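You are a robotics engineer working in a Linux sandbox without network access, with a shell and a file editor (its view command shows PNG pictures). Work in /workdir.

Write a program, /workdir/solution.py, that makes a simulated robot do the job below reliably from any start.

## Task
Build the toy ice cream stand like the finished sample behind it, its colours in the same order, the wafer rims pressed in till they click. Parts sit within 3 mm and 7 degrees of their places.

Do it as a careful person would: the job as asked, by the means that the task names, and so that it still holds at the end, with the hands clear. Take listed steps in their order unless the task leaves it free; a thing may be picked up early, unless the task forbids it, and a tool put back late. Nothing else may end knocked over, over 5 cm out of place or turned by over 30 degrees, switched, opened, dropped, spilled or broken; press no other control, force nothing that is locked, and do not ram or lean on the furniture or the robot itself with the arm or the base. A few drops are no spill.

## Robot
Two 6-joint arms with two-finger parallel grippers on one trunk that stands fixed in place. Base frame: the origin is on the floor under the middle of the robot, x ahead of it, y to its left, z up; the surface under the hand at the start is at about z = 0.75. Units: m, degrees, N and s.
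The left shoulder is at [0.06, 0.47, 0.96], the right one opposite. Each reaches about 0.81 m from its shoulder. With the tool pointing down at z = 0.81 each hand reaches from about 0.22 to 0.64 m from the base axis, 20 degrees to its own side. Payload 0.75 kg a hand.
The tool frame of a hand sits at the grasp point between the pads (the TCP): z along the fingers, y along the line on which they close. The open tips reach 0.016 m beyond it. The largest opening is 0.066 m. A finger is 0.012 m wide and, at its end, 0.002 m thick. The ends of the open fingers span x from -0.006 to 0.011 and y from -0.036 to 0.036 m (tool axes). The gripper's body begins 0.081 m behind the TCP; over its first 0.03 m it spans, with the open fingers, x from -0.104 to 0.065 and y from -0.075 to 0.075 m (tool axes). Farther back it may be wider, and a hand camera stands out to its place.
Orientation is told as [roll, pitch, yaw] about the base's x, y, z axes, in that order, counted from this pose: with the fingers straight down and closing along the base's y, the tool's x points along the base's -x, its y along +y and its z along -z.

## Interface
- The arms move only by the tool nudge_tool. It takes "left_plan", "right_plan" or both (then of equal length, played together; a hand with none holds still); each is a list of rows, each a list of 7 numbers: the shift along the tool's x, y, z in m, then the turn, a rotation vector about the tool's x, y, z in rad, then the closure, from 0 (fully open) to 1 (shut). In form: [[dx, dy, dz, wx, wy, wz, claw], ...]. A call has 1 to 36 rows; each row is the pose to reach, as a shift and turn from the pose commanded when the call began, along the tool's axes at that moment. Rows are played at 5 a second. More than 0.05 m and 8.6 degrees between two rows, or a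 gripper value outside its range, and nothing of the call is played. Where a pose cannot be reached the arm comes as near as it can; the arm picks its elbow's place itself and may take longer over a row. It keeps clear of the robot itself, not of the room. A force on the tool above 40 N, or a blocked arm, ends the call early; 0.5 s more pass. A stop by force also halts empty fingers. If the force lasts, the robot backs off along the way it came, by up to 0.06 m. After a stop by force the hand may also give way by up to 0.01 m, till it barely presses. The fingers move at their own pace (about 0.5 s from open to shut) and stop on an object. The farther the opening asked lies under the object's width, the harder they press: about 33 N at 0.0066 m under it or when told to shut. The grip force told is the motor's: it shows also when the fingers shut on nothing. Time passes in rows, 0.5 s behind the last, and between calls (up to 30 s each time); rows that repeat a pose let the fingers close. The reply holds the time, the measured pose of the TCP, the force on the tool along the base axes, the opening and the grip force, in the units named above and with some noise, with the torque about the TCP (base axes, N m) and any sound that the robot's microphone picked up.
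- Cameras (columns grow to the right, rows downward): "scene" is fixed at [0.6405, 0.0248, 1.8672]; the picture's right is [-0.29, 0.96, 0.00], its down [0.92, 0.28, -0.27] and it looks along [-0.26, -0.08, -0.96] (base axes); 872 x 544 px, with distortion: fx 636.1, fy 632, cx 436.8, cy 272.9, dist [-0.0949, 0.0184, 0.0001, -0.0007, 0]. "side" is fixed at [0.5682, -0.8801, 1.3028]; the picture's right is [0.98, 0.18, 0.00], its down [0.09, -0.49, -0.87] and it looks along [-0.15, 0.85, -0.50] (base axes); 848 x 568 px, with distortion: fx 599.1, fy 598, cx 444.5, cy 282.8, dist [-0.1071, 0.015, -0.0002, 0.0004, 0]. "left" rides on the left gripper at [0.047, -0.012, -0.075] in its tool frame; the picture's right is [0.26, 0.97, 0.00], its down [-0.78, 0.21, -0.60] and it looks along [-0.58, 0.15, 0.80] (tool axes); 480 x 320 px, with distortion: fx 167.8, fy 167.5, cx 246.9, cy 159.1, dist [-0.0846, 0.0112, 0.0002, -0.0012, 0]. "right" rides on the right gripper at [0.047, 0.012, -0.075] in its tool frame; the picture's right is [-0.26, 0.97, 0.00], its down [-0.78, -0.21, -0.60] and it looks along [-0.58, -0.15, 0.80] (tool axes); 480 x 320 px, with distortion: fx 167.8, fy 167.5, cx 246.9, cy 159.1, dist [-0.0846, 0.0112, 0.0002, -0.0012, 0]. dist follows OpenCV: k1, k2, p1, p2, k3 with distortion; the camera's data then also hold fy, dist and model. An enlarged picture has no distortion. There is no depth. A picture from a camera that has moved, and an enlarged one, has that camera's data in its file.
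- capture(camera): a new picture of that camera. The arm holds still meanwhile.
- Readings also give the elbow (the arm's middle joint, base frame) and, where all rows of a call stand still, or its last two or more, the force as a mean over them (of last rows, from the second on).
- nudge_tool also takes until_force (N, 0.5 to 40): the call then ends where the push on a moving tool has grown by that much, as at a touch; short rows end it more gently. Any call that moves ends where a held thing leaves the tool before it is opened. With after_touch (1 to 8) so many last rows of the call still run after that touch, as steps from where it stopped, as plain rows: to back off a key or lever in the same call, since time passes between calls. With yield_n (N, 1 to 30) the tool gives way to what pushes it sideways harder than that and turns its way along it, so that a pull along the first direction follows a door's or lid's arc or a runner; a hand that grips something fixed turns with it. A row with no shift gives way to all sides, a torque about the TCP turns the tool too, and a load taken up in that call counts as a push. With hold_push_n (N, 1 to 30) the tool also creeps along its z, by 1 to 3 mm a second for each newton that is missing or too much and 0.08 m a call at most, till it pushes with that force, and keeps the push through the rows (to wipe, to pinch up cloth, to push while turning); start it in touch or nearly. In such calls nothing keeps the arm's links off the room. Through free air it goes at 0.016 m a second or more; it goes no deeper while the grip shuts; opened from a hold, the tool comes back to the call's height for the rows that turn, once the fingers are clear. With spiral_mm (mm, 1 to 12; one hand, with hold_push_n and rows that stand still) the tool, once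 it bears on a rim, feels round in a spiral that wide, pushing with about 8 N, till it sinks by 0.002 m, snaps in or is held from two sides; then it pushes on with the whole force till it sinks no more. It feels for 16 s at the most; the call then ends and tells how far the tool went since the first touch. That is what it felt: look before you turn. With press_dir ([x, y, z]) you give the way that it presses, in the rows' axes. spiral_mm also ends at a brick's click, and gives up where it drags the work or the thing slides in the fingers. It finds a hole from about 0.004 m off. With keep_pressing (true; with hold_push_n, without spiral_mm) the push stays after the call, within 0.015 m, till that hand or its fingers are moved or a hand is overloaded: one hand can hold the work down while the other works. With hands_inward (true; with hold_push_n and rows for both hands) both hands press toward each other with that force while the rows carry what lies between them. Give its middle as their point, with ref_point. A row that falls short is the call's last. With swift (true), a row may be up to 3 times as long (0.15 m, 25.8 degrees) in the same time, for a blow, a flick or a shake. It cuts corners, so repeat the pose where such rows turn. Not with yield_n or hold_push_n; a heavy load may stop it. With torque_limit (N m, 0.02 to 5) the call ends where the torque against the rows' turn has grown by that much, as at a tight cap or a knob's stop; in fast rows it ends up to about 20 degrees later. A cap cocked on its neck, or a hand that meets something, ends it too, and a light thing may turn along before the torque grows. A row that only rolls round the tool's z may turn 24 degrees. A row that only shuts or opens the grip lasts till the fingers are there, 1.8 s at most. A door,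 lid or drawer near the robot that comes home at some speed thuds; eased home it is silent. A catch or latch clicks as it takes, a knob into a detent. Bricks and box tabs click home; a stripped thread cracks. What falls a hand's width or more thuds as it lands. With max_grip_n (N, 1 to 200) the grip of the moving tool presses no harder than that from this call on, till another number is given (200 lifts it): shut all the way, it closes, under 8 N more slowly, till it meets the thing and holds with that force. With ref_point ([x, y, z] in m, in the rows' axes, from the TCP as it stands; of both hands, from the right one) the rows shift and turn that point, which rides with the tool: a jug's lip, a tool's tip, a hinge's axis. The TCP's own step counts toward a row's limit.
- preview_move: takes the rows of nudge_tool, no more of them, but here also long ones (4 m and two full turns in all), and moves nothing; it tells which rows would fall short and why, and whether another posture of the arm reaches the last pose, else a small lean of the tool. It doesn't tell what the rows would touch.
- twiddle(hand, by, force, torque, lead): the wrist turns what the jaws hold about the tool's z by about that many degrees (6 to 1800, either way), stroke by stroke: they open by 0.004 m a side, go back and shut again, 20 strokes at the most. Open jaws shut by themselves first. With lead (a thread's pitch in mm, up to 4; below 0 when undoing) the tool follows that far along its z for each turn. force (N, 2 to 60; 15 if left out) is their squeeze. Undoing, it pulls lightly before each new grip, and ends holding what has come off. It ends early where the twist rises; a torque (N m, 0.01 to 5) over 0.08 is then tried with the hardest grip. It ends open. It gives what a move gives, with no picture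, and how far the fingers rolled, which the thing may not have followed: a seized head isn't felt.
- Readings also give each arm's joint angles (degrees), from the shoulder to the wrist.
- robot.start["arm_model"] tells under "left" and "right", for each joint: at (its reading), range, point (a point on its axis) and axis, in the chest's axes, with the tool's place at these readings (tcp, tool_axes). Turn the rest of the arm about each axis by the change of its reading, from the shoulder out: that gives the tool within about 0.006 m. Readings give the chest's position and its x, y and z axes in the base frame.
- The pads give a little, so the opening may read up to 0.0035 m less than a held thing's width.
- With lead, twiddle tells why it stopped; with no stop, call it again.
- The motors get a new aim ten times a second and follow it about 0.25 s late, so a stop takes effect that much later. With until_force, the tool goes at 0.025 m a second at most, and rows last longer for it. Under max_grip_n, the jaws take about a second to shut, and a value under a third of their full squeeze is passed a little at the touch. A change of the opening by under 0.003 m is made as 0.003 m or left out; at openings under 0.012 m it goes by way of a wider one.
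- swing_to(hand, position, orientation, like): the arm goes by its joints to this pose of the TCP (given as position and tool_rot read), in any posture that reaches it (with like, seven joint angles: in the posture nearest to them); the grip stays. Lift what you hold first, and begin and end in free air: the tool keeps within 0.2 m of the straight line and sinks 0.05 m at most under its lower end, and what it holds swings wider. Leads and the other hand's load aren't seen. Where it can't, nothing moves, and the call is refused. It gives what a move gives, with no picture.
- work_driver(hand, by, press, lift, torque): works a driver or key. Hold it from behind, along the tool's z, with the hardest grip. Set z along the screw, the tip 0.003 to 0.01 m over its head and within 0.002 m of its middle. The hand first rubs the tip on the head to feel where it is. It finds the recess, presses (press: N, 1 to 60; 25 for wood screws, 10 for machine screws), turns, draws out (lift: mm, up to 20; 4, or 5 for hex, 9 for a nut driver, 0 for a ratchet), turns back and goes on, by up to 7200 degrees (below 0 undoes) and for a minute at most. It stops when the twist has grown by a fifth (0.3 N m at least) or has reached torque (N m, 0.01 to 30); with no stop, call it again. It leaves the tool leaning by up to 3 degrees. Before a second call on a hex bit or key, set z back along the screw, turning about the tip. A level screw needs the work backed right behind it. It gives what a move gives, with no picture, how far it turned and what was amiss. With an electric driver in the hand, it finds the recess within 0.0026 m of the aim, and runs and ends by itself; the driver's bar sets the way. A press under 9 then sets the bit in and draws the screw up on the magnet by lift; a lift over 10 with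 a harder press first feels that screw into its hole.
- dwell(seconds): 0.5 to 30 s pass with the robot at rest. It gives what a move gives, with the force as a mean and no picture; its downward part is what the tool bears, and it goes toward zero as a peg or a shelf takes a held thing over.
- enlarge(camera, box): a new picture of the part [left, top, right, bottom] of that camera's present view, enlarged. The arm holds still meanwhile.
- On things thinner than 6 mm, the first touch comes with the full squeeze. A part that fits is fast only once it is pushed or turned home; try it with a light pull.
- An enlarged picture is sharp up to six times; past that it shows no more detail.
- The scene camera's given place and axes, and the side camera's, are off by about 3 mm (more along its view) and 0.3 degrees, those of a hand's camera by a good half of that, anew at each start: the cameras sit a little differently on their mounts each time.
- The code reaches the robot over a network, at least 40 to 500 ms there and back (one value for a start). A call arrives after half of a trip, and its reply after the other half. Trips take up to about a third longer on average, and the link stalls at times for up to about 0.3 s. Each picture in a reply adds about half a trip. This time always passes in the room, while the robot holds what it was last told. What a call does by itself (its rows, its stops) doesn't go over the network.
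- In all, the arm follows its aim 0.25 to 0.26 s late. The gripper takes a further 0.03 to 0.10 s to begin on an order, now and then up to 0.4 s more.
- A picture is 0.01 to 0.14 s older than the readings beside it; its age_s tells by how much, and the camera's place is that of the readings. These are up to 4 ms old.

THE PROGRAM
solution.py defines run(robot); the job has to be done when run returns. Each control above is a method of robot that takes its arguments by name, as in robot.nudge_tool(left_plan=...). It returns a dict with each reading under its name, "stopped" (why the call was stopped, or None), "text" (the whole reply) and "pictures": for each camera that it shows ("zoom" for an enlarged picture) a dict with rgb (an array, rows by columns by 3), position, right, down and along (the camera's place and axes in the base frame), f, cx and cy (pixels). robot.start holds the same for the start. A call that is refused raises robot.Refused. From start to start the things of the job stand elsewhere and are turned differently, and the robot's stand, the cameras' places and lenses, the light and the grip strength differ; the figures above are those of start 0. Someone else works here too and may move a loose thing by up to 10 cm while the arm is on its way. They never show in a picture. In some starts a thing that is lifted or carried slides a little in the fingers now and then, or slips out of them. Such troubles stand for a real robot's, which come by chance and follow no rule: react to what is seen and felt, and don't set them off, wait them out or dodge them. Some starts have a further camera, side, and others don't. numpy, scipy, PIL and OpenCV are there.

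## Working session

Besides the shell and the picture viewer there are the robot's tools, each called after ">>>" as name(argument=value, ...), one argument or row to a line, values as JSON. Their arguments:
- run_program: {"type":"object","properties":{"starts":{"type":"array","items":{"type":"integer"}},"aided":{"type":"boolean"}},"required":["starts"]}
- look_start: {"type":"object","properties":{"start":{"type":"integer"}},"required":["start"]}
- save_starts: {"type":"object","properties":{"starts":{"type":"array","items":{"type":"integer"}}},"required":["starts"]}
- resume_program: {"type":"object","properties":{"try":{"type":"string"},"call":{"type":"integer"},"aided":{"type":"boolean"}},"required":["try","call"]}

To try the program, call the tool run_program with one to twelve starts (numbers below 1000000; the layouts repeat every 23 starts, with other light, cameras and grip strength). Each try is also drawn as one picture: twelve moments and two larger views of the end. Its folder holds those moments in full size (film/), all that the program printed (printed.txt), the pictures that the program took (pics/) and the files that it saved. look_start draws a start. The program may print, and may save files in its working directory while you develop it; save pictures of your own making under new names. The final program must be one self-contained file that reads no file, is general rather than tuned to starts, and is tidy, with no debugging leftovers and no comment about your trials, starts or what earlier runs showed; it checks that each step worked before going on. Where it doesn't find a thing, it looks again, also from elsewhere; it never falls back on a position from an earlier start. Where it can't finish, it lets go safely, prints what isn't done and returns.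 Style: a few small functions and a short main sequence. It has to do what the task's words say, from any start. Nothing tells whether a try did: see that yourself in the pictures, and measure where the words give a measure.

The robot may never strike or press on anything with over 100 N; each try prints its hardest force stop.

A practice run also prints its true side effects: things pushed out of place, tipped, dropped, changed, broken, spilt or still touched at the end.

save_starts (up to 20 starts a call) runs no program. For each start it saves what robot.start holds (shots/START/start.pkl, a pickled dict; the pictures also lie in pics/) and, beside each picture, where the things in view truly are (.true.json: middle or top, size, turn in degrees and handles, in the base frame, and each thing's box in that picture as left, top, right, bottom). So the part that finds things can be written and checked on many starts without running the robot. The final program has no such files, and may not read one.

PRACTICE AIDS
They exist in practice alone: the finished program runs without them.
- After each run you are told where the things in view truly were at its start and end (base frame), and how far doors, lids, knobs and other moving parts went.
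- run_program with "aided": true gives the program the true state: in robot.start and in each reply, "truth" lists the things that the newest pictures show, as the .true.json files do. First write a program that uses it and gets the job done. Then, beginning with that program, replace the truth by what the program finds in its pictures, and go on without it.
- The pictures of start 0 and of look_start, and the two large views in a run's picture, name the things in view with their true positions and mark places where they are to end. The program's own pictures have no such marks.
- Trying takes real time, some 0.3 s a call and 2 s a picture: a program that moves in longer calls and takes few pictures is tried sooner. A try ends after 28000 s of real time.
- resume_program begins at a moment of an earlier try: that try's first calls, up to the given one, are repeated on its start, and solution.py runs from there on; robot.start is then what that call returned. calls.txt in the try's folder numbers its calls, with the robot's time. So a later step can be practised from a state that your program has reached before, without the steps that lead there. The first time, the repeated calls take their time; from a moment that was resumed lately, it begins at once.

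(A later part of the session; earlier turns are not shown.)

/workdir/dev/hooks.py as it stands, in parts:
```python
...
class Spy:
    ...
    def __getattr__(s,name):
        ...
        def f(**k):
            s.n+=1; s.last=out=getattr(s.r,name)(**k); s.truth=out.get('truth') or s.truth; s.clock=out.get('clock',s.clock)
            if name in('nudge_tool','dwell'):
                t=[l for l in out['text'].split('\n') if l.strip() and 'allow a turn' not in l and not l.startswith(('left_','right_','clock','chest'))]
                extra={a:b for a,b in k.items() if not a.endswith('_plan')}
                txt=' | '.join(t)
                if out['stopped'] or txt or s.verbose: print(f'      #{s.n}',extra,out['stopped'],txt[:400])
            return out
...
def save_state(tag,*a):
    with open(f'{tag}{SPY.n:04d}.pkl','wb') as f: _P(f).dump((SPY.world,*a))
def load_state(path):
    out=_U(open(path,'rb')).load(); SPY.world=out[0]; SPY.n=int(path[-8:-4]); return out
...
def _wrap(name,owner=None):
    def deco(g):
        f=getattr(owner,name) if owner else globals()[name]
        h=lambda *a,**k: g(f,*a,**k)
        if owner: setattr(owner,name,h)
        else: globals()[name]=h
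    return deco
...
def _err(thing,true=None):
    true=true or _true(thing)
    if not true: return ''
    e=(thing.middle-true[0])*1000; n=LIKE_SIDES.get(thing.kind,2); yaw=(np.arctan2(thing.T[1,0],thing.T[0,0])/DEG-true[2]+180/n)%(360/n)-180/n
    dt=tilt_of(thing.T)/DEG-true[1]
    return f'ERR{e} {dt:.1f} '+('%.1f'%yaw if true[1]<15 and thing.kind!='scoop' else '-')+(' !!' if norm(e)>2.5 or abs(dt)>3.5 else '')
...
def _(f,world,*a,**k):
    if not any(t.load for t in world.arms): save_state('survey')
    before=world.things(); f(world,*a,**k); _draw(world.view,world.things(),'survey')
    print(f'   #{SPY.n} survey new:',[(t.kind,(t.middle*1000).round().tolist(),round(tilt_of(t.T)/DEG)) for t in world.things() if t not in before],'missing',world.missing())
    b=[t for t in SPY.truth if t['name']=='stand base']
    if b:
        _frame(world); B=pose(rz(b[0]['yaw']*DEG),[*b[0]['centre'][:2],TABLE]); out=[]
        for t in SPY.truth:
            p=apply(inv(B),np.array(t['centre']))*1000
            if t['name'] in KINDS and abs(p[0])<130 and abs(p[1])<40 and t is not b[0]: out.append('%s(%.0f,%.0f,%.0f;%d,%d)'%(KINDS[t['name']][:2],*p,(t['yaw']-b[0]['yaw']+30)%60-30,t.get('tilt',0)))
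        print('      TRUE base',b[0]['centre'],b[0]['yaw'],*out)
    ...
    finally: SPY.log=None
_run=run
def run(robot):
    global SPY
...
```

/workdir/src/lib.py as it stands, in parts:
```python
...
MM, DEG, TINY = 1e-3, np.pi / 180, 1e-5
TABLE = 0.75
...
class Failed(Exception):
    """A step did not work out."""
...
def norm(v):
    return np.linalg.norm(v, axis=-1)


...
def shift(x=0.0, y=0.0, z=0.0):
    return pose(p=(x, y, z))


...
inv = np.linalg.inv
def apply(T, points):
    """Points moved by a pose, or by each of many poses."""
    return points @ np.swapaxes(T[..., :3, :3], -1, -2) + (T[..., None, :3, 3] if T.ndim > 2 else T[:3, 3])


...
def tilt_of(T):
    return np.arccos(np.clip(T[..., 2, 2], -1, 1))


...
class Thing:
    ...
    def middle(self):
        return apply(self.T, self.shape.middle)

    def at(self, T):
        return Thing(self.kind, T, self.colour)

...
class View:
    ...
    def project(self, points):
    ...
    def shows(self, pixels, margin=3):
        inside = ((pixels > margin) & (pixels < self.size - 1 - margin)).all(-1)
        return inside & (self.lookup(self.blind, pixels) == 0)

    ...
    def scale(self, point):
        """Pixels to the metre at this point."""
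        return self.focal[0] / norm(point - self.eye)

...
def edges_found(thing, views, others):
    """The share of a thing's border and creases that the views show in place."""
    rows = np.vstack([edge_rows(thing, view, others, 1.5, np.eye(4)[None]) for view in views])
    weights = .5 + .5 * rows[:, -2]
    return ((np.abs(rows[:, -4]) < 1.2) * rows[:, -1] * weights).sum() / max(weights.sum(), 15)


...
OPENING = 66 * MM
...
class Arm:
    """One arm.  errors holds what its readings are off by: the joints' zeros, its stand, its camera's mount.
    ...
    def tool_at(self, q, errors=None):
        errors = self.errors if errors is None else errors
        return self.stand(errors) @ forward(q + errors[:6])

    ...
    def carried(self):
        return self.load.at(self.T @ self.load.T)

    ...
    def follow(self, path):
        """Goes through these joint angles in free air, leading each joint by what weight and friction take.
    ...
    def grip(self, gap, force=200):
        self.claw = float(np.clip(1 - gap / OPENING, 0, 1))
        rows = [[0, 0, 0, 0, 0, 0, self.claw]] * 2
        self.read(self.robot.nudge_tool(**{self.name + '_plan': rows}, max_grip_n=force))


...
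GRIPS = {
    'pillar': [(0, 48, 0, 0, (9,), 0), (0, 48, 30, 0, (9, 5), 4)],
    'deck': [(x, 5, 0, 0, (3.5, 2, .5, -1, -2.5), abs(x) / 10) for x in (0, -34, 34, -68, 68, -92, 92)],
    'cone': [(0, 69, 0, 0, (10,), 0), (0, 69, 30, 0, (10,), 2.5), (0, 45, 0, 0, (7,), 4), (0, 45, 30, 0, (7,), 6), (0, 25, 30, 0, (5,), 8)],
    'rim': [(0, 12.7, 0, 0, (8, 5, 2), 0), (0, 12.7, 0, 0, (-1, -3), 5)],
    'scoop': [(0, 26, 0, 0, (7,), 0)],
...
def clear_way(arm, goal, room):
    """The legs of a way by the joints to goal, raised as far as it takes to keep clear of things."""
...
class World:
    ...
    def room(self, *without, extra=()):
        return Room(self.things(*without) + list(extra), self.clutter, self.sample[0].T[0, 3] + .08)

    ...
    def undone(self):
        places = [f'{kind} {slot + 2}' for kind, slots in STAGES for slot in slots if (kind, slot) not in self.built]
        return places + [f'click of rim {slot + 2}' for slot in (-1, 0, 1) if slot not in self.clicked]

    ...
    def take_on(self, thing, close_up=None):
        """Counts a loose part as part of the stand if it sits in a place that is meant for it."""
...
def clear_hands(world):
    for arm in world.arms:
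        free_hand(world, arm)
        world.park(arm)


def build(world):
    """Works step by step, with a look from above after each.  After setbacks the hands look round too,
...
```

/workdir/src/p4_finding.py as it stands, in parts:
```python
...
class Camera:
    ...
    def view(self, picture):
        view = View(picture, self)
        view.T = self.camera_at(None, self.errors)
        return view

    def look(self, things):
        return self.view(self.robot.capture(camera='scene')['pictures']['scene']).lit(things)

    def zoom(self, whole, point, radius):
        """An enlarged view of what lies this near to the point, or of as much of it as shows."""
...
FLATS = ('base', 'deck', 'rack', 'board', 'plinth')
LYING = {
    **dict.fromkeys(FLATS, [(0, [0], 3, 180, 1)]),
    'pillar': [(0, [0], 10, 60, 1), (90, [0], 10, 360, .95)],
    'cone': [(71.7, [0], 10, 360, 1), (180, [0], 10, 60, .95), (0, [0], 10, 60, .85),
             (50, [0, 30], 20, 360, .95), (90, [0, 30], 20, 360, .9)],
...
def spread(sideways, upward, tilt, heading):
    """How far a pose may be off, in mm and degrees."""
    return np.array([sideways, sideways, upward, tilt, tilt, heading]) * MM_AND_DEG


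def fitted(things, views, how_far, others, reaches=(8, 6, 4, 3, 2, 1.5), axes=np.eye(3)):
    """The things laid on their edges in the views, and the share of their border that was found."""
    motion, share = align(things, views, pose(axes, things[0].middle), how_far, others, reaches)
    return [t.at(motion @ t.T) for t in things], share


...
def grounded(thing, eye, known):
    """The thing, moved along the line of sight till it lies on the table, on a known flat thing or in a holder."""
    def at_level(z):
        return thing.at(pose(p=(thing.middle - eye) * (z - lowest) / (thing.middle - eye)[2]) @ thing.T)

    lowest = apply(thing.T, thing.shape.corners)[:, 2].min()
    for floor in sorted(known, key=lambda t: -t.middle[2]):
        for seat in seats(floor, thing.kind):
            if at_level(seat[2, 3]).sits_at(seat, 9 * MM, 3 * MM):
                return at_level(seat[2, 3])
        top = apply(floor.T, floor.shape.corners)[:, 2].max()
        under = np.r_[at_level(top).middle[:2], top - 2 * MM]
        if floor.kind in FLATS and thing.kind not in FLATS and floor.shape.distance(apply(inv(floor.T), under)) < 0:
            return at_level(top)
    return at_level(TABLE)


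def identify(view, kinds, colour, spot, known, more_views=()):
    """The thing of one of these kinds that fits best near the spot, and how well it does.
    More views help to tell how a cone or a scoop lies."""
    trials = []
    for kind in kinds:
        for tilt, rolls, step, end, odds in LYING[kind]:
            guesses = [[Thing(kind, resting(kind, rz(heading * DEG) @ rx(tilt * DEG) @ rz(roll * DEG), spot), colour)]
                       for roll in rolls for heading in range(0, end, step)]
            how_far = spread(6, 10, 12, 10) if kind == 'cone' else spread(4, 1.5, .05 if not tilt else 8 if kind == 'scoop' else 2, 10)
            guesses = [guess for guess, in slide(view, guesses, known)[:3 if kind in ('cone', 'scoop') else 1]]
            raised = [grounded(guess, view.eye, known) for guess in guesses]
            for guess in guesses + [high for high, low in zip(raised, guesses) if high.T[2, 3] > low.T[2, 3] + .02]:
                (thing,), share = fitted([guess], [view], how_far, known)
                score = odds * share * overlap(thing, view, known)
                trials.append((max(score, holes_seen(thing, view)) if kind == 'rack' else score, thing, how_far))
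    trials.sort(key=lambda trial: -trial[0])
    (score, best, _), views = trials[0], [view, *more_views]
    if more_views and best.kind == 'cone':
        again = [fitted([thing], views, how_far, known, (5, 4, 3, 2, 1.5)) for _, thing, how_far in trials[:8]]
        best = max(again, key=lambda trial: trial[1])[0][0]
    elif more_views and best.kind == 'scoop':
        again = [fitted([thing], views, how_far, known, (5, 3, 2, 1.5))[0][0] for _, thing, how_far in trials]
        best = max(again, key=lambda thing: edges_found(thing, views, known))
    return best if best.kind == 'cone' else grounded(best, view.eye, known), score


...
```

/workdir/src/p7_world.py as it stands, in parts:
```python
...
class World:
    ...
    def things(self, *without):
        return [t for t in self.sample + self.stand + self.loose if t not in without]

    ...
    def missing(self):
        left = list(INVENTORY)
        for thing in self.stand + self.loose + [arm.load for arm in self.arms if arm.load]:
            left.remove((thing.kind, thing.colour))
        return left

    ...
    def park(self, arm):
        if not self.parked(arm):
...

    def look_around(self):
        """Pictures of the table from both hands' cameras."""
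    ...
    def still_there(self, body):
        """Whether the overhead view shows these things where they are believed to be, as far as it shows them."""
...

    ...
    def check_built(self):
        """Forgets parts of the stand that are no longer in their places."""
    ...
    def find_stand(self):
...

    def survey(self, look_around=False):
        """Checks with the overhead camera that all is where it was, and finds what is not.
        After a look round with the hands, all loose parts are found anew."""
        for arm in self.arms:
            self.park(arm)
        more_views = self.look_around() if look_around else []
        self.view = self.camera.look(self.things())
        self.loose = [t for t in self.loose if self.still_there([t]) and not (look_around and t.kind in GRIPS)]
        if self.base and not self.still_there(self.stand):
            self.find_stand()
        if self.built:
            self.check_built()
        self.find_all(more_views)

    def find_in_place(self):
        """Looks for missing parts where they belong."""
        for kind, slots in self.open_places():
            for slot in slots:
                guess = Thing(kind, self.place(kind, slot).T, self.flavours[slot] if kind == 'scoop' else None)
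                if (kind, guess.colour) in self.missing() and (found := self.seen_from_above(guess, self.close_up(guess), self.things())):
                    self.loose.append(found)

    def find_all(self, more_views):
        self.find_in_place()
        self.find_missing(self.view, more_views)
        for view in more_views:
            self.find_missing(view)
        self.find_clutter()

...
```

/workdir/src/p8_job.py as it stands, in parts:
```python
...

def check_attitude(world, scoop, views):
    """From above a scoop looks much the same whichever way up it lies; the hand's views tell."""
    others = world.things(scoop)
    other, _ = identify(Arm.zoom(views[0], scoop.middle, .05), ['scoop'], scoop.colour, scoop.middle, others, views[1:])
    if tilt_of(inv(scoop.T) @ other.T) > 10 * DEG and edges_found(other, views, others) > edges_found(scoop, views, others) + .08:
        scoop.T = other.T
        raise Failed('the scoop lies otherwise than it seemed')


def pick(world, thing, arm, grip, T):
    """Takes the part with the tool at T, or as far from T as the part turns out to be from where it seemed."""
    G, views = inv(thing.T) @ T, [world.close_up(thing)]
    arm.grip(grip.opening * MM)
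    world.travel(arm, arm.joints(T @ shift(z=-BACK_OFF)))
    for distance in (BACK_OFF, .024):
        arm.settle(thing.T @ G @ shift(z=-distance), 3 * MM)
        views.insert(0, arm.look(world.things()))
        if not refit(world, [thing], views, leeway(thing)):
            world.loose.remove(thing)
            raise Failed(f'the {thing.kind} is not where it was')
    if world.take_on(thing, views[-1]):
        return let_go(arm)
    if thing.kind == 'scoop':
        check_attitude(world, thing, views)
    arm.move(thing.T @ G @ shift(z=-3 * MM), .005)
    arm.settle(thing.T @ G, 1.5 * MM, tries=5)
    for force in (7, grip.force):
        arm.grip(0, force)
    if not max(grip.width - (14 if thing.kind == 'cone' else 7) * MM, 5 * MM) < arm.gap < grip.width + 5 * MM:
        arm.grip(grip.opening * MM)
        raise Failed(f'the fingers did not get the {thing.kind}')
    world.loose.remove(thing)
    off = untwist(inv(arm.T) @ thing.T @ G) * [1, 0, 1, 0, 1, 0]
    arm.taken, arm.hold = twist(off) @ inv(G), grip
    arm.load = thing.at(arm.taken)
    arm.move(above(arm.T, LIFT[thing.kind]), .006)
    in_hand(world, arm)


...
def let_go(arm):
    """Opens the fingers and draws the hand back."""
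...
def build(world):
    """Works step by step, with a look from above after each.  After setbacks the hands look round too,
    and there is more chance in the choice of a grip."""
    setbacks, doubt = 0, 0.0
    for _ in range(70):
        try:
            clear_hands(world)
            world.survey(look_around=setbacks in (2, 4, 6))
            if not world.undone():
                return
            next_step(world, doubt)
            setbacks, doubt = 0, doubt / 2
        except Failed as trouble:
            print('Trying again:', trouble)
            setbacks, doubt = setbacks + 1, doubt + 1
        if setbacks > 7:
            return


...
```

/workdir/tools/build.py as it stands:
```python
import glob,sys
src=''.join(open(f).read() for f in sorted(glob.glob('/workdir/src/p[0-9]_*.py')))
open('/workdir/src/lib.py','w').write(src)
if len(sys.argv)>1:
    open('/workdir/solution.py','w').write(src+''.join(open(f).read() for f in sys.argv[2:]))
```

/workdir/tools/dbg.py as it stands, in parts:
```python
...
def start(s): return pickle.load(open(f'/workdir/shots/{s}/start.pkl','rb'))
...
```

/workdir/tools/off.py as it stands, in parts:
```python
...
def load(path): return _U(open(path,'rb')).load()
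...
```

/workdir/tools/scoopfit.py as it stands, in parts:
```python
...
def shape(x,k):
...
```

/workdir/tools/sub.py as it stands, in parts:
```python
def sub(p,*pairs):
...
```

```bash
cd /workdir && cp -r src /tmp/src_before_049 && python - <<'E'
import sys; sys.path.insert(0,'tools'); from sub import sub
sub('src/p4_finding.py',
("""    **dict.fromkeys(FLATS, [(0, [0], 3, 180, 1)]),
""","""    **dict.fromkeys(FLATS, [(0, [0], 3, 180, 1)]),
    'deck': [(0, [0], 3, 180, 1), (40, [0], 5, 360, .8), (80, [0], 5, 360, .8)],
"""),
("floor.kind in FLATS and thing.kind not in FLATS and","floor.kind in FLATS and thing.kind in GRIPS and"),
("""def identify(view,""",'''def propped(thing, eye, views, others):
    """The part at another height or tilt, if the views show it much better so: it may lie on or lean against something."""
    sight = (eye - thing.middle) / (eye - thing.middle)[2]
    heights = np.array([0, 12, 25, 45, 70]) * MM - (apply(thing.T, thing.shape.corners)[:, 2].min() - TABLE)
    trials = [fitted([thing.at(shift(*sight * height) @ thing.T)], views, spread(5, 10, 15, 6), others)[0][0] for height in heights]
    return max([thing, *trials], key=lambda trial: edges_found(trial, views, others) + .1 * (trial is thing))


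def identify(view,'''),
("More views help to tell how a cone or a scoop lies.","More views help to tell how a part lies."),
("""    return best if best.kind == 'cone' else grounded(best, view.eye, known), score
""","""    best = best if best.kind == 'cone' else grounded(best, view.eye, known)
    return propped(best, view.eye, views, known) if more_views and best.kind in GRIPS and score > .3 else best, score
"""))
sub('src/p7_world.py',
(("    def survey(self, look_around=False):","    def find_in_place(self):"),'''    def survey(self, afresh=False):
        """Checks with the overhead camera that all is where it was, and finds what is not, or all loose parts afresh."""
        for arm in self.arms:
            self.park(arm)
        self.view = self.camera.look(self.things())
        self.loose = [t for t in self.loose if self.still_there([t]) and not (afresh and t.kind in GRIPS)]
        if self.base and not self.still_there(self.stand):
            self.find_stand()
        if self.built:
            self.check_built()
        self.find_in_place()
        self.find_all(self.look_around() if any(kind in GRIPS or kind == 'base' for kind, _ in self.missing()) else [])

'''),
("""    def find_all(self, more_views):
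        self.find_in_place()
""","""    def find_all(self, more_views):
"""))
sub('src/p8_job.py',
("world.survey(look_around=setbacks in (2, 4, 6))","world.survey(afresh=setbacks in (3, 5, 7))"),
("After setbacks the hands look round too,\n    and there is more chance in the choice of a grip.","After several setbacks all parts are found\n    afresh, and there is more chance in the choice of a grip."),
)
E
cat tools/sub.py; sed -n '/def survey/,/def find_clutter/p' src/p7_world.py; cat tools/off.py
```

```text
def sub(p,*pairs):
    p='/workdir/'+p; s=open(p).read()
    for a,b in pairs:
        if isinstance(a,tuple):
            i=s.index(a[0]); j=s.index(a[1],i) if a[1] else len(s); s=s[:i]+b+s[j:]
        else:
            assert a in s,(p,a); s=s.replace(a,b)
    open(p,'w').write(s)
    def survey(self, afresh=False):
        """Checks with the overhead camera that all is where it was, and finds what is not, or all loose parts afresh."""
        for arm in self.arms:
            self.park(arm)
        self.view = self.camera.look(self.things())
        self.loose = [t for t in self.loose if self.still_there([t]) and not (afresh and t.kind in GRIPS)]
        if self.base and not self.still_there(self.stand):
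            self.find_stand()
        if self.built:
            self.check_built()
        self.find_in_place()
        self.find_all(self.look_around() if any(kind in GRIPS or kind == 'base' for kind, _ in self.missing()) else [])

    def find_in_place(self):
        """Looks for missing parts where they belong."""
        for kind, slots in self.open_places():
            for slot in slots:
                guess = Thing(kind, self.place(kind, slot).T, self.flavours[slot] if kind == 'scoop' else None)
                if (kind, guess.colour) in self.missing() and (found := self.seen_from_above(guess, self.close_up(guess), self.things())):
                    self.loose.append(found)

    def find_all(self, more_views):
        self.find_missing(self.view, more_views)
        for view in more_views:
            self.find_missing(view)
        self.find_clutter()

    def find_clutter(self):
"""offline helpers: exec lib+hooks, load states and pictures of a run"""
import sys,glob,json,os,re
import numpy as np,cv2
os.system('python /workdir/tools/build.py')
exec(open('/workdir/src/lib.py').read()); 
_src=open('/workdir/dev/hooks.py').read()
import pickle
np.set_printoptions(precision=1,suppress=True,linewidth=200)
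class _S: pass
SPY=_S()
class _U(pickle.Unpickler):
    def persistent_load(s,p): return SPY if p[0]=='spy' else globals()[p[1]] if p[0]=='cls' else SHAPES[p[1]]
def _vs(s,d): s.__dict__.update(d); s.rgb=s.rgb.astype(np.float32)
View.__setstate__=_vs
def load(path): return _U(open(path,'rb')).load()
def pics(run):
    calls=[int(l.split()[0]) for l in open(run+'/calls.txt') if l.split()[-1] in('capture','enlarge')]
    fs=sorted(glob.glob(run+'/pics/*.png'),key=lambda f:int(os.path.basename(f).split('_')[0]))[4:]
    fs=[f for f in fs if not os.path.basename(f).startswith('000')]
    return dict(zip(calls,fs))
def picture(f):
    d=json.load(open(f[:-3]+'json')); d['rgb']=cv2.imread(f)[...,::-1]; return d
```

```bash
cd /workdir && python - <<'E'
import sys; sys.path.insert(0,'tools'); from sub import sub
sub('src/p4_finding.py',
(("def propped(thing","def identify(view,"),'''def propped(thing, views, others):
    """The part at another height and tilt if the views show it much better so: it may lie on or lean against something."""
    sight, own = views[0].eye - thing.middle, apply(thing.T, thing.shape.corners)[:, 2].min()
    views = sorted((v for v in views if v.shows(v.project(thing.middle))), key=lambda v: -v.scale(thing.middle))[:6] or views
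    found = edges_found(thing, views, others)
    guesses = [thing.at(shift(*sight * (z - own) / sight[2]) @ thing.T) for z in TABLE + np.arange(0, .11, .015) if found < .85]
    trials = [fitted([guess], views, spread(5, 10, 15, 6), others)[0][0] for guess in guesses]
    return max([thing, *trials], key=lambda trial: found + .1 if trial is thing else edges_found(trial, views, others))


'''),
("propped(best, view.eye, views, known)","propped(best, views, known)"))
sub('src/p8_job.py',
(("def check_attitude(","def pick("),'''def check_attitude(world, thing, views):
    """From above it is hard to tell how high a part lies, and which way up a scoop is; the hand's views tell."""
    others = world.things(thing)
    if thing.kind == 'scoop' and len(views) > 2:
        other, _ = identify(Arm.zoom(views[0], thing.middle, .05), ['scoop'], thing.colour, thing.middle, others, views[1:])
    else:
        other = propped(thing, views[::-1], others)
    differs = norm(other.middle - thing.middle) > 4 * MM or tilt_of(inv(thing.T) @ other.T) > 10 * DEG
    if differs and edges_found(other, views, others) > edges_found(thing, views, others) + .08:
        thing.T = other.T
        raise Failed(f'the {thing.kind} lies otherwise than it seemed')


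'''),
("""            raise Failed(f'the {thing.kind} is not where it was')
    if world.take_on(thing, views[-1]):
        return let_go(arm)
    if thing.kind == 'scoop':
        check_attitude(world, thing, views)
""","""            raise Failed(f'the {thing.kind} is not where it was')
        check_attitude(world, thing, views)
    if world.take_on(thing, views[-1]):
        return let_go(arm)
"""))
sub('dev/hooks.py',
("_run=run\n","""@_wrap('propped')
def _(f,thing,views,others):
    t=time.process_time(); r=f(thing,views,others); e=edges_found(thing,views[:7],others)
    if r is not thing or e<.7: print('      propped',thing.kind,len(views),'edges %.2f'%e,_err(thing),*(['-> %.2f'%edges_found(r,views[:7],others),_err(r)] if r is not thing else []),'cpu %.1f'%(time.process_time()-t))
    return r
DROP={}
@_wrap('travel',World)
def _(f,world,arm,goal):
    if arm.load and DROP.get(arm.load.kind,0)>0 and norm(arm.tool_at(goal)[:2,3]-world.base.middle[:2])<.15 and DROP['rng'].random()<DROP['p']:
        DROP[arm.load.kind]-=1; path=np.vstack(clear_way(arm,goal,world.room())); k=int(np.ceil(len(path)*DROP['rng'].uniform(.45,1)))
        arm.follow(path[:max(k-2,1)]); arm.claw=0.
        if k>2: arm.follow(path[k-2:k])
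        print(f'#{SPY.n} DROP',arm.load.kind,arm.carried.middle*1000); arm.grip(OPENING); arm.grip(0)
        raise Failed('test drop of the '+arm.load.kind)
    return f(world,arm,goal)
_run=run
"""),
("if out['stopped'] or txt or s.verbose:","if out['stopped'] or (txt and not txt.startswith('stops so far')) or s.verbose:"),
("if not any(t.load for t in world.arms): save_state('survey')","if not any(t.load for t in world.arms): save_state('survey')"))
E
ls runs/049_start86/*.pkl | grep -v case; sed -n 178,192p runs/049_start86/calls.txt; cat dev/x9.py | head -20
```

```text
runs/049_start86/pick0065.pkl
runs/049_start86/pick0100.pkl
runs/049_start86/pick0132.pkl
runs/049_start86/pick0167.pkl
runs/049_start86/pick0189.pkl
runs/049_start86/pick0251.pkl
runs/049_start86/put0078.pkl
runs/049_start86/put0114.pkl
runs/049_start86/put0152.pkl
runs/049_start86/put0179.pkl
runs/049_start86/put0266.pkl
runs/049_start86/survey0064.pkl
runs/049_start86/survey0098.pkl
runs/049_start86/survey0130.pkl
runs/049_start86/survey0165.pkl
runs/049_start86/survey0184.pkl
runs/049_start86/survey0202.pkl
runs/049_start86/survey0280.pkl
runs/049_start86/survey0282.pkl
runs/049_start86/survey0284.pkl
runs/049_start86/survey0333.pkl
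runs/049_start86/survey0335.pkl
runs/049_start86/survey0384.pkl
runs/049_start86/survey0386.pkl
runs/049_start86/survey0435.pkl
178 310.3 s nudge_tool
179 310.5 s capture
180 311.8 s nudge_tool
181 313.8 s nudge_tool
182 315.3 s nudge_tool
183 317.5 s nudge_tool
184 322.6 s nudge_tool
185 322.8 s capture
186 323.2 s enlarge
187 323.6 s enlarge
188 324.0 s enlarge
189 324.4 s enlarge
190 344.0 s enlarge
191 345.4 s nudge_tool
192 350.6 s nudge_tool
def experiment(robot):
    world,*_=load_state(sorted(glob.glob('/workdir/runs/047_start49/survey*.pkl'))[0])
    for k in range(2):
        world.survey()
        rim=[t for t in world.loose if t.kind=='rim' and tilt_of(t.T)<.2][k]
        spots=world.free_spots(rim,np.eye(3))
        goals=[Place(None,resting('rim',p.T[:3,:3]@rx(99*DEG)@rz(30*DEG),rim.at(p.T).middle,TABLE+10*MM)) for p in spots]
        c,m=route(world.arms,rim,goals,[],world.room(rim),0); print('A flip cost',c)
        if not m: continue
        try:
            pick(world,*m[:4]); put(world,m[1],m[4])
        except Failed as e: print('Trying',e)
        clear_hands(world)
    world.survey(); save_state('flipped')
    for k in range(5):
        odd=[t for t in world.loose if t.kind=='rim' and tilt_of(t.T)>.3]
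        print('A odd',[(t.middle*1000,round(tilt_of(t.T)/DEG)) for t in odd],[t['tilt'] for t in SPY.truth if t['name']=='wafer rim'])
        if not odd: break
        m=set_aside(world,odd[0],0)
        if not m: print('A stuck'); break
```

```bash
cd /workdir && cat > dev/x10.py <<'E'
def experiment(robot):
    world,*_=load_state('/workdir/runs/049_start86/survey0184.pkl')
    for arm in world.arms: arm.load=None
    build(world); clear_hands(world)
    print('Not done: ' + ', '.join(world.undone()) if world.undone() else 'The stand is built.')
E
python tools/build.py x dev/hooks.py dev/x10.py
```

```text
(no output)
```

>>> resume_program(
  try="049_start86",
  call=184,
  aided=true,
)

```text
start 86: the program ran to its end; ended at 1069 s after 449 calls; force stops 0; side effects: none; picture: runs/050_start86/film.png
truly, at the start (base frame, m): stand base middle [0.51, -0.023, 0.758], turned -92.0 degrees; cone deck middle [0.383, -0.024, 0.755], turned -92.0 degrees; stand pillar middle [0.306, 0.067, 0.79], turned -24.0 degrees; stand pillar middle [0.37, -0.262, 0.79], turned -77.0 degrees; wafer cone middle [0.433, 0.06, 0.762], turned -161.0 degrees; ice cream scoop middle [0.667, -0.45, 0.776], turned 30.0 degrees; wafer cone middle [0.34, 0.267, 0.762], turned 168.0 degrees; ice cream scoop middle [0.636, -0.253, 0.776], turned -166.0 degrees; wafer cone middle [0.334, -0.078, 0.768], turned -137.0 degrees; ice cream scoop middle [0.618, -0.356, 0.776], turned -145.0 degrees; wafer rim middle [0.446, 0.344, 0.758], turned -94.0 degrees; wafer rim middle [0.442, 0.258, 0.758], turned -100.0 degrees; wafer rim middle [0.337, 0.171, 0.758], turned -90.0 degrees; peg board middle [0.537, -0.35, 0.759], turned -90.0 degrees; wooden cone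 stand middle [0.537, 0.25, 0.783], turned -90.0 degrees
truly, at the end (base frame, m): stand base middle [0.509, -0.022, 0.758], turned -92.0 degrees; cone deck middle [0.51, -0.022, 0.823], turned -92.0 degrees; stand pillar middle [0.514, 0.086, 0.794], turned -152.0 degrees; stand pillar middle [0.505, -0.13, 0.794], turned 88.0 degrees; wafer cone middle [0.507, -0.09, 0.811], turned 88.0 degrees; ice cream scoop middle [0.513, 0.046, 0.867], turned 15.0 degrees; wafer cone middle [0.513, 0.046, 0.811], turned 148.0 degrees; ice cream scoop middle [0.51, -0.023, 0.867], turned -137.0 degrees; wafer cone middle [0.51, -0.022, 0.811], turned -92.0 degrees; ice cream scoop middle [0.508, -0.09, 0.867], turned -119.0 degrees; wafer rim middle [0.513, 0.046, 0.846], turned -152.0 degrees; wafer rim middle [0.51, -0.022, 0.846], turned -152.0 degrees; wafer rim middle [0.507, -0.09, 0.846], turned 147.0 degrees; crocodile tail middle [0.324, -0.7, 0.77], turned -94.0 degrees; crocodile back middle [0.427, -0.69, 0.768], turned -88.0 degrees; end cap middle [0.458, 0.685, 0.76], turned -90.0 degrees
The stand is built.
END calls 633 clock 1067.3 cpu 73
```

```bash
cd /workdir && cut -c1-200 runs/050_start86/log.txt | grep -E "propped|survey new: \[\(|PICK|Trying|!!" | head -40
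```

```text
      propped deck 17 edges 0.82  -> 0.94  cpu 1.9
   #225 survey new: [('deck', [484.0, 4.0, 771.0], 0), ('cone', [398.0, 59.0, 762.0], 72)] missing []
#225 t=404 cpu=12 PICK deck teal [484.2   3.8 771.1] tilt 0 right usual [  0.    5.    0.    0.   -2.5 -30. ] w 55.8 tool 30 q [ 38.3  62.7  43.2  32.7  64.1 -70.4]
#274 t=479 cpu=16 PICK cone brown [338.5 265.7 761.8] tilt 72 left usual [ 0 69 30  0 10 40] w 54.0 tool 32 q [ -48.3   40.4   92.3   17.5   75.1 -161.5]
#306 t=525 cpu=19 PICK cone brown [397.8  59.3 761.5] tilt 72 left usual [  0  69  30   0  10 -50] w 54.0 tool 22 q [-54.2  33.2 103.6  15.2  20.8 160.6]
#336 t=577 cpu=22 PICK cone brown [ 408.7 -449.2  762.1] tilt 72 right usual [  0  69  30   0  10 -30] w 54.0 tool 42 q [ 27.8  36.  107.8 -37.8  67.2 -31.6]
      swung edges 0.92 vs 0.52 ERR[ 0.6  0.7 -1.9] -3.6 - !!
   #353 in_hand gap 53.3/54.0 [-1.7  0.1 -2. ][ -0.8 -63.5  -0.2] share 0.55 FAR ERR[ 0.6  0.7 -1.9] -3.6 - !!
#371 t=634 cpu=30 PICK rim tan [335.2 169.  758.5] tilt 0 right usual [ 0.  12.7  0.   0.   8.  40. ] w 50.9 tool 40 q [ 59.7  65.7  45.4  34.4  39.  132.9]
#434 t=752 cpu=38 PICK rim tan [439.7 256.4 758.5] tilt 0 left usual [ 0.  12.7  0.   0.   8.  30. ] w 50.9 tool 30 q [-43.3  30.5 115.6  60.1  30.4  68.8]
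#487 t=838 cpu=45 PICK rim tan [444.5 343.3 758.5] tilt 0 left usual [ 0.  12.7  0.   0.   8.  20. ] w 50.9 tool 20 q [-28.   25.6 120.4  41.1  24.9  93.6]
#529 t=913 cpu=52 PICK scoop pink [ 667.6 -451.   775.8] tilt 0 right usual [  0  26   0   0   7 -40] w 48.0 tool 40 q [ -8.9  51.   72.1  53.2  42.9 -83.6]
      propped scoop 3 edges 0.63 ERR[-0.4 -0.5 -0.1] 0.0 - cpu 0.6
#564 t=966 cpu=60 PICK scoop green [ 635.5 -253.4  775.8] tilt 0 right usual [  0  26   0   0   7 -20] w 48.5 tool 20 q [22.1 54.3 57.6 -7.7 52.1 32.2]
      propped scoop 2 edges 0.68 ERR[-0.3  0.8 -0.2] 0.0 - cpu 0.5
      propped scoop 3 edges 0.69 ERR[-0.6  1.1 -0.1] 0.0 - cpu 0.7
#598 t=1017 cpu=67 PICK scoop purple [ 618.6 -357.4  775.8] tilt 0 right usual [  0  26   0   0   7 -10] w 48.5 tool 10 q [10.8 50.2 64.1  1.  57.8 12.6]
```

```bash
cd /workdir && cat > dev/x11.py <<'E'
def experiment(robot):
    DROP.update(pillar=1,deck=1,cone=1,rim=1,scoop=1,p=.7,rng=np.random.default_rng(int(abs(robot.start['left_position'][2])*1e4+abs(robot.start['pictures']['scene']['position'][0])*1e5)))
    _run(robot)
E
python tools/build.py x dev/hooks.py dev/x11.py; cat > tools/lg.sh <<'E'
#!/bin/bash
# lg.sh RUNGLOB : brief log
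for r in /workdir/runs/$1*; do echo "== $r"; grep -E "PICK|DROP|Trying|BAD|stopped in|survey new: \[\(|missing \[\(|Error|propped.*->|SHOVE|^A " $r/log.txt | sed -E 's/ cpu=[0-9]+//; s/ q \[.*//; s/ t=[0-9]+//; s/ +/ /g; s/ w [0-9.]+//' | cut -c1-${2:-140}; grep TRUE $r/log.txt | tail -1; done
E
```

```text
(no output)
```

>>> run_program(
  starts=[69,70,71,72],
  aided=true,
)

```text
start 69: the program ran to its end; ended at 1531 s after 789 calls; force stops 0; side effects: none; picture: runs/051_start69/film.png
truly, at the start (base frame, m): stand base middle [0.456, 0.017, 0.758], turned -91.0 degrees; cone deck middle [0.304, 0.002, 0.755], turned -100.0 degrees; stand pillar middle [0.29, -0.254, 0.79], turned -143.0 degrees; stand pillar middle [0.566, -0.04, 0.79], turned 23.0 degrees; wafer cone middle [0.455, 0.173, 0.762], turned -136.0 degrees; ice cream scoop middle [0.624, -0.232, 0.776], turned 83.0 degrees; wafer cone middle [0.317, 0.335, 0.762], turned -141.0 degrees; ice cream scoop middle [0.385, -0.234, 0.776], turned 8.0 degrees; wafer cone middle [0.417, 0.389, 0.762], turned -21.0 degrees; ice cream scoop middle [0.598, -0.411, 0.776], turned -85.0 degrees; wafer rim middle [0.376, 0.404, 0.758], turned -98.0 degrees; wafer rim middle [0.381, 0.318, 0.758], turned -85.0 degrees; wafer rim middle [0.348, 0.232, 0.758], turned -69.0 degrees; peg board middle [0.487, -0.3, 0.759], turned -90.0 degrees; wooden cone stand middle [0.491, 0.316, 0.783], turned -91.0 degrees
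truly, at the end (base frame, m): stand base middle [0.456, 0.017, 0.758], turned -91.0 degrees; cone deck middle [0.456, 0.016, 0.823], turned -91.0 degrees; stand pillar middle [0.454, -0.092, 0.794], turned 29.0 degrees; stand pillar middle [0.458, 0.125, 0.794], turned 89.0 degrees; wafer cone middle [0.458, 0.084, 0.821], turned -151.0 degrees; ice cream scoop middle [0.624, -0.232, 0.776], turned 83.0 degrees; wafer cone middle [0.455, -0.052, 0.821], turned 89.0 degrees; ice cream scoop middle [0.385, -0.234, 0.776], turned 8.0 degrees; wafer cone middle [0.458, 0.017, 0.822], turned -152.0 degrees; ice cream scoop middle [0.598, -0.411, 0.776], turned -85.0 degrees; wafer rim middle [0.376, 0.404, 0.758], turned -97.0 degrees; wafer rim middle [0.381, 0.318, 0.758], turned -85.0 degrees; wafer rim middle [0.348, 0.232, 0.758], turned -69.0 degrees; crocodile tail middle [0.274, -0.65, 0.77], turned -94.0 degrees; crocodile back middle [0.377, -0.64, 0.768], turned -88.0 degrees; end cap middle [0.408, 0.735, 0.76], turned -90.0 degrees
Trying again: the cone does not sit in its place
Trying again: the cone lies otherwise than it seemed
Trying again: the cone cannot be put in its place the way it is held
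Trying again: the cone lies otherwise than it seemed
Trying again: the cone does not sit in its place
Trying again: the fingers did not get the cone
Trying again: the cone does not sit in its place
Not done: cone 1, cone 2, cone 3, rim 1, rim 2, rim 3, scoop 1, scoop 2, scoop 3, click of rim 1, click of rim 2, click of rim 3
END calls 789 clock 1531.0 cpu 318

start 70: the program ran to its end; ended at 1682 s after 919 calls; force stops 0; side effects: none; picture: runs/051_start70/film.png
truly, at the start (base frame, m): stand base middle [0.507, 0.05, 0.758], turned -90.0 degrees; cone deck middle [0.371, 0.115, 0.755], turned -72.0 degrees; stand pillar middle [0.457, -0.188, 0.79], turned 106.0 degrees; stand pillar middle [0.613, -0.308, 0.79], turned 63.0 degrees; wafer cone middle [0.335, 0.372, 0.767], turned -31.0 degrees; ice cream scoop middle [0.314, -0.137, 0.776], turned 117.0 degrees; wafer cone middle [0.348, 0.166, 0.772], turned -65.0 degrees; ice cream scoop middle [0.635, -0.064, 0.776], turned 22.0 degrees; wafer cone middle [0.552, 0.302, 0.779], turned 84.0 degrees; ice cream scoop middle [0.617, 0.107, 0.776], turned -142.0 degrees; wafer rim middle [0.397, 0.395, 0.758], turned -125.0 degrees; wafer rim middle [0.35, 0.317, 0.758], turned -115.0 degrees; wafer rim middle [0.521, 0.318, 0.759], turned -84.0 degrees; peg board middle [0.537, -0.25, 0.759], turned -90.0 degrees
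truly, at the end (base frame, m): stand base middle [0.507, 0.05, 0.758], turned -90.0 degrees; cone deck middle [0.507, 0.05, 0.823], turned 90.0 degrees; stand pillar middle [0.507, -0.058, 0.794], turned 150.0 degrees; stand pillar middle [0.507, 0.158, 0.794], turned 90.0 degrees; wafer cone middle [0.507, -0.018, 0.821], turned -90.0 degrees; ice cream scoop middle [0.314, -0.137, 0.776], turned 117.0 degrees; wafer cone middle [0.507, 0.118, 0.821], turned 90.0 degrees; ice cream scoop middle [0.635, -0.064, 0.776], turned 22.0 degrees; wafer cone middle [0.507, 0.05, 0.821], turned -30.0 degrees; ice cream scoop middle [0.293, -0.001, 0.776], turned 123.0 degrees; wafer rim middle [0.397, 0.395, 0.758], turned -126.0 degrees; wafer rim middle [0.35, 0.317, 0.758], turned -115.0 degrees; wafer rim middle [0.52, 0.317, 0.758], turned -84.0 degrees; crocodile tail middle [0.324, -0.6, 0.77], turned -94.0 degrees; crocodile back middle [0.427, -0.59, 0.768], turned -88.0 degrees; wheel axle middle [0.307, -0.79, 0.772], turned -86.0 degrees
Trying again: the cone does not sit in its place
Trying again: the cone does not sit in its place
Trying again: the cone does not sit in its place
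Trying again: the cone does not sit in its place
Trying again: the cone does not sit in its place
Trying again: the cone does not sit in its place
Trying again: the cone does not sit in its place
Not done: cone 1, cone 2, cone 3, rim 1, rim 2, rim 3, scoop 1, scoop 2, scoop 3, click of rim 1, click of rim 2, click of rim 3
END calls 919 clock 1681.9 cpu 292

start 71: the program ran to its end; ended at 1722 s after 885 calls; force stops 0; side effects: none; picture: runs/051_start71/film.png
truly, at the start (base frame, m): stand base middle [0.527, -0.072, 0.758], turned -81.0 degrees; cone deck middle [0.322, -0.122, 0.755], turned -66.0 degrees; stand pillar middle [0.709, -0.233, 0.79], turned 97.0 degrees; stand pillar middle [0.438, -0.272, 0.79], turned 161.0 degrees; wafer cone middle [0.335, 0.218, 0.762], turned 5.0 degrees; ice cream scoop middle [0.617, -0.316, 0.776], turned -10.0 degrees; wafer cone middle [0.385, -0.038, 0.762], turned -175.0 degrees; ice cream scoop middle [0.292, -0.385, 0.776], turned 99.0 degrees; wafer cone middle [0.522, 0.179, 0.762], turned 31.0 degrees; ice cream scoop middle [0.64, -0.445, 0.776], turned -110.0 degrees; wafer rim middle [0.394, 0.343, 0.758], turned -90.0 degrees; wafer rim middle [0.504, 0.285, 0.758], turned -104.0 degrees; wafer rim middle [0.486, 0.155, 0.758], turned -71.0 degrees; wooden cone stand middle [0.598, 0.238, 0.783], turned -91.0 degrees; peg board middle [0.537, -0.35, 0.759], turned -90.0 degrees
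truly, at the end (base frame, m): stand base middle [0.525, -0.074, 0.758], turned -81.0 degrees; cone deck middle [0.525, -0.074, 0.823], turned -81.0 degrees; stand pillar middle [0.508, 0.033, 0.794], turned -21.0 degrees; stand pillar middle [0.543, -0.18, 0.794], turned 99.0 degrees; wafer cone middle [0.514, -0.007, 0.811], turned -141.0 degrees; ice cream scoop middle [0.515, -0.007, 0.867], turned 37.0 degrees; wafer cone middle [0.525, -0.074, 0.811], turned 39.0 degrees; ice cream scoop middle [0.526, -0.074, 0.867], turned -14.0 degrees; wafer cone middle [0.537, -0.141, 0.811], turned 39.0 degrees; ice cream scoop middle [0.537, -0.142, 0.867], turned -75.0 degrees; wafer rim middle [0.537, -0.141, 0.846], turned 159.0 degrees; wafer rim middle [0.514, -0.007, 0.846], turned -141.0 degrees; wafer rim middle [0.525, -0.074, 0.846], turned -141.0 degrees; crocodile tail middle [0.324, -0.7, 0.77], turned -94.0 degrees; crocodile back middle [0.427, -0.69, 0.768], turned -88.0 degrees; end cap middle [0.458, 0.685, 0.76], turned -90.0 degrees
Trying again: test drop of the pillar
Trying again: test drop of the rim
The stand is built.
END calls 885 clock 1719.3 cpu 224

start 72: the program ran to its end; ended at 1604 s after 836 calls; force stops 0; side effects: none; picture: runs/051_start72/film.png
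truly, at the start (base frame, m): stand base middle [0.541, 0.011, 0.758], turned -88.0 degrees; cone deck middle [0.385, 0.068, 0.755], turned -90.0 degrees; stand pillar middle [0.281, -0.047, 0.79], turned -171.0 degrees; stand pillar middle [0.448, -0.114, 0.79], turned -5.0 degrees; wafer cone middle [0.352, 0.369, 0.762], turned -105.0 degrees; ice cream scoop middle [0.649, -0.156, 0.776], turned 76.0 degrees; wafer cone middle [0.624, 0.252, 0.762], turned 173.0 degrees; ice cream scoop middle [0.431, -0.319, 0.776], turned -15.0 degrees; wafer cone middle [0.456, 0.145, 0.762], turned 11.0 degrees; ice cream scoop middle [0.345, -0.167, 0.776], turned -80.0 degrees; wafer rim middle [0.29, 0.41, 0.758], turned -125.0 degrees; wafer rim middle [0.433, 0.352, 0.758], turned -80.0 degrees; wafer rim middle [0.405, 0.243, 0.758], turned -67.0 degrees; wooden cone stand middle [0.537, 0.35, 0.783], turned -90.0 degrees
truly, at the end (base frame, m): stand base middle [0.532, 0.013, 0.758], turned -84.0 degrees; cone deck middle [0.531, 0.014, 0.823], turned -84.0 degrees; stand pillar middle [0.521, 0.121, 0.794], turned -24.0 degrees; stand pillar middle [0.542, -0.094, 0.794], turned -24.0 degrees; wafer cone middle [0.54, -0.053, 0.822], turned 96.0 degrees; ice cream scoop middle [0.649, -0.156, 0.776], turned 76.0 degrees; wafer cone middle [0.524, 0.081, 0.821], turned -24.0 degrees; ice cream scoop middle [0.431, -0.319, 0.776], turned -15.0 degrees; wafer cone middle [0.531, 0.014, 0.821], turned 36.0 degrees; ice cream scoop middle [0.345, -0.167, 0.776], turned -80.0 degrees; wafer rim middle [0.29, 0.41, 0.758], turned -125.0 degrees; wafer rim middle [0.433, 0.352, 0.758], turned -80.0 degrees; wafer rim middle [0.456, 0.268, 0.758], turned -70.0 degrees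; crocodile tail middle [0.324, -0.6, 0.77], turned -94.0 degrees; crocodile back middle [0.427, -0.59, 0.768], turned -88.0 degrees; wheel axle middle [0.307, -0.79, 0.772], turned -86.0 degrees
Trying again: the cone does not sit in its place
Trying again: the cone does not sit in its place
Trying again: the cone does not sit in its place
Trying again: the cone does not sit in its place
Trying again: the cone does not sit in its place
Trying again: the fingers did not get the cone
Trying again: the cone does not sit in its place
Not done: cone 1, cone 2, cone 3, rim 1, rim 2, rim 3, scoop 1, scoop 2, scoop 3, click of rim 1, click of rim 2, click of rim 3
END calls 836 clock 1603.9 cpu 315
```

```bash
cd /workdir; for s in 69 70 72; do echo == $s; grep -E "DROP|PICK deck|PUT|TRUE|survey new: \[\(|propped deck" runs/051_start$s/log.txt | sed -E 's/ cpu=[0-9]+//; s/ q \[.*//; s/ +/ /g' | cut -c1-170 | sed -n '1,/PICK cone xx/p' | grep -A9 "DROP deck" | head -14; done
```

```text
== 69
#154 DROP deck [461.5 17.7 863.3]
 propped deck 17 edges 0.55 ERR[-1. -0.2 -7.9] -163.0 - !! -> 0.82 ERR[-0.3 -0.1 -0.3] -145.8 - !! cpu 2.1
 #199 survey new: [('deck', [541.0, 10.0, 763.0], 17)] missing []
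 TRUE base [0.456, 0.017, 0.758] -91.0 pi(108,-0,44;0,0) pi(-108,0,44;0,0)
#199 t=363 PICK deck teal [540.8 10.4 762.6] tilt 17 right IMPROV [-104. 5. -8. 0. -2.3 -28.4] w 57.8 tool 31
 propped deck 2 edges 0.28 ERR[ -5.4 -70.9 7. ] -156.1 - !! cpu 0.6
 TRUE base [0.456, 0.017, 0.758] -91.0 pi(108,-0,44;0,0) pi(-108,0,44;0,0)
 #259 survey new: [('deck', [566.0, 79.0, 755.0], 0), ('scoop', [628.0, -230.0, 776.0], 0), ('scoop', [390.0, -232.0, 776.0], 0), ('scoop', [603.0, -410.0, 776.0], 0), ('
 TRUE base [0.456, 0.017, 0.758] -91.0 pi(108,-0,44;0,0) pi(-108,0,44;0,0)
#259 t=470 PICK deck teal [565.6 79.2 755. ] tilt 0 left usual [-34 5 0 0 -1 -30] w 55.8 tool 30
== 70
#372 DROP deck [459.1 50.5 941.7]
 propped deck 17 edges 0.44 ERR[ -2.3 -2.8 -13.9] -172.0 - !! -> 0.77 ERR[ 0.2 -0.2 0.2] -163.6 - !! cpu 2.1
 #417 survey new: [('deck', [447.0, 68.0, 769.0], 8)] missing []
 TRUE base [0.507, 0.05, 0.758] -90.0 pi(108,0,44;0,0) pi(-108,0,44;0,0)
#417 t=759 PICK deck teal [446.7 68. 769.2] tilt 8 left usual [ 0. 5. 0. 0. -2.5 -10. ] w 55.8 tool 17
#431 PUT base [505.6 46.4 817.9]
 TRUE base [0.507, 0.05, 0.758] -90.0 de(0,0,73;0,180) pi(108,0,44;0,0) pi(-108,0,44;0,0)
#465 PUT base [506.2 -21. 775.9]
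#467 DROP cone [565.5 75.6 925. ]
 #514 survey new: [('cone', [634.0, 101.0, 761.0], 71)] missing []
== 72
#219 DROP deck [543.6 2.4 942.8]
 #264 survey new: [('deck', [623.0, 16.0, 755.0], 0)] missing []
 TRUE base [0.539, 0.011, 0.758] -88.0 pi(-108,-1,44;0,0) pi(107,0,44;0,0)
#264 t=481 PICK deck teal [623. 16. 755.] tilt 0 left IMPROV [-78.4 5. 2.1 0. -2.5 -41.1] w 56.3 tool 41
 TRUE base [0.533, 0.013, 0.758] -85.0 pi(-108,0,44;0,0) pi(107,-0,44;0,0)
#281 t=514 PICK deck teal [623.3 15.1 755.1] tilt 0 left IMPROV [-95.8 5. 2.2 0. -2.3 -28.6] w 56.4 tool 29
 propped deck 2 edges 0.68 ERR[-1. 5.4 0.1] -180.0 - !! -> 0.87 ERR[ 0.3 -0.7 1.2] -179.1 - !! cpu 0.6
 #337 survey new: [('deck', [625.0, 9.0, 755.0], 0), ('scoop', [644.0, -161.0, 776.0], 0), ('scoop', [426.0, -324.0, 776.0], 0), ('scoop', [340.0, -171.0, 776.0], 0), ('c
 TRUE base [0.533, 0.013, 0.758] -85.0 pi(-108,0,44;0,0) pi(107,-0,44;0,0)
#337 t=623 PICK deck teal [624.6 8.6 755. ] tilt 0 left usual [-92. 5. 0. 0. -2.5 -40. ] w 55.8 tool 40
```

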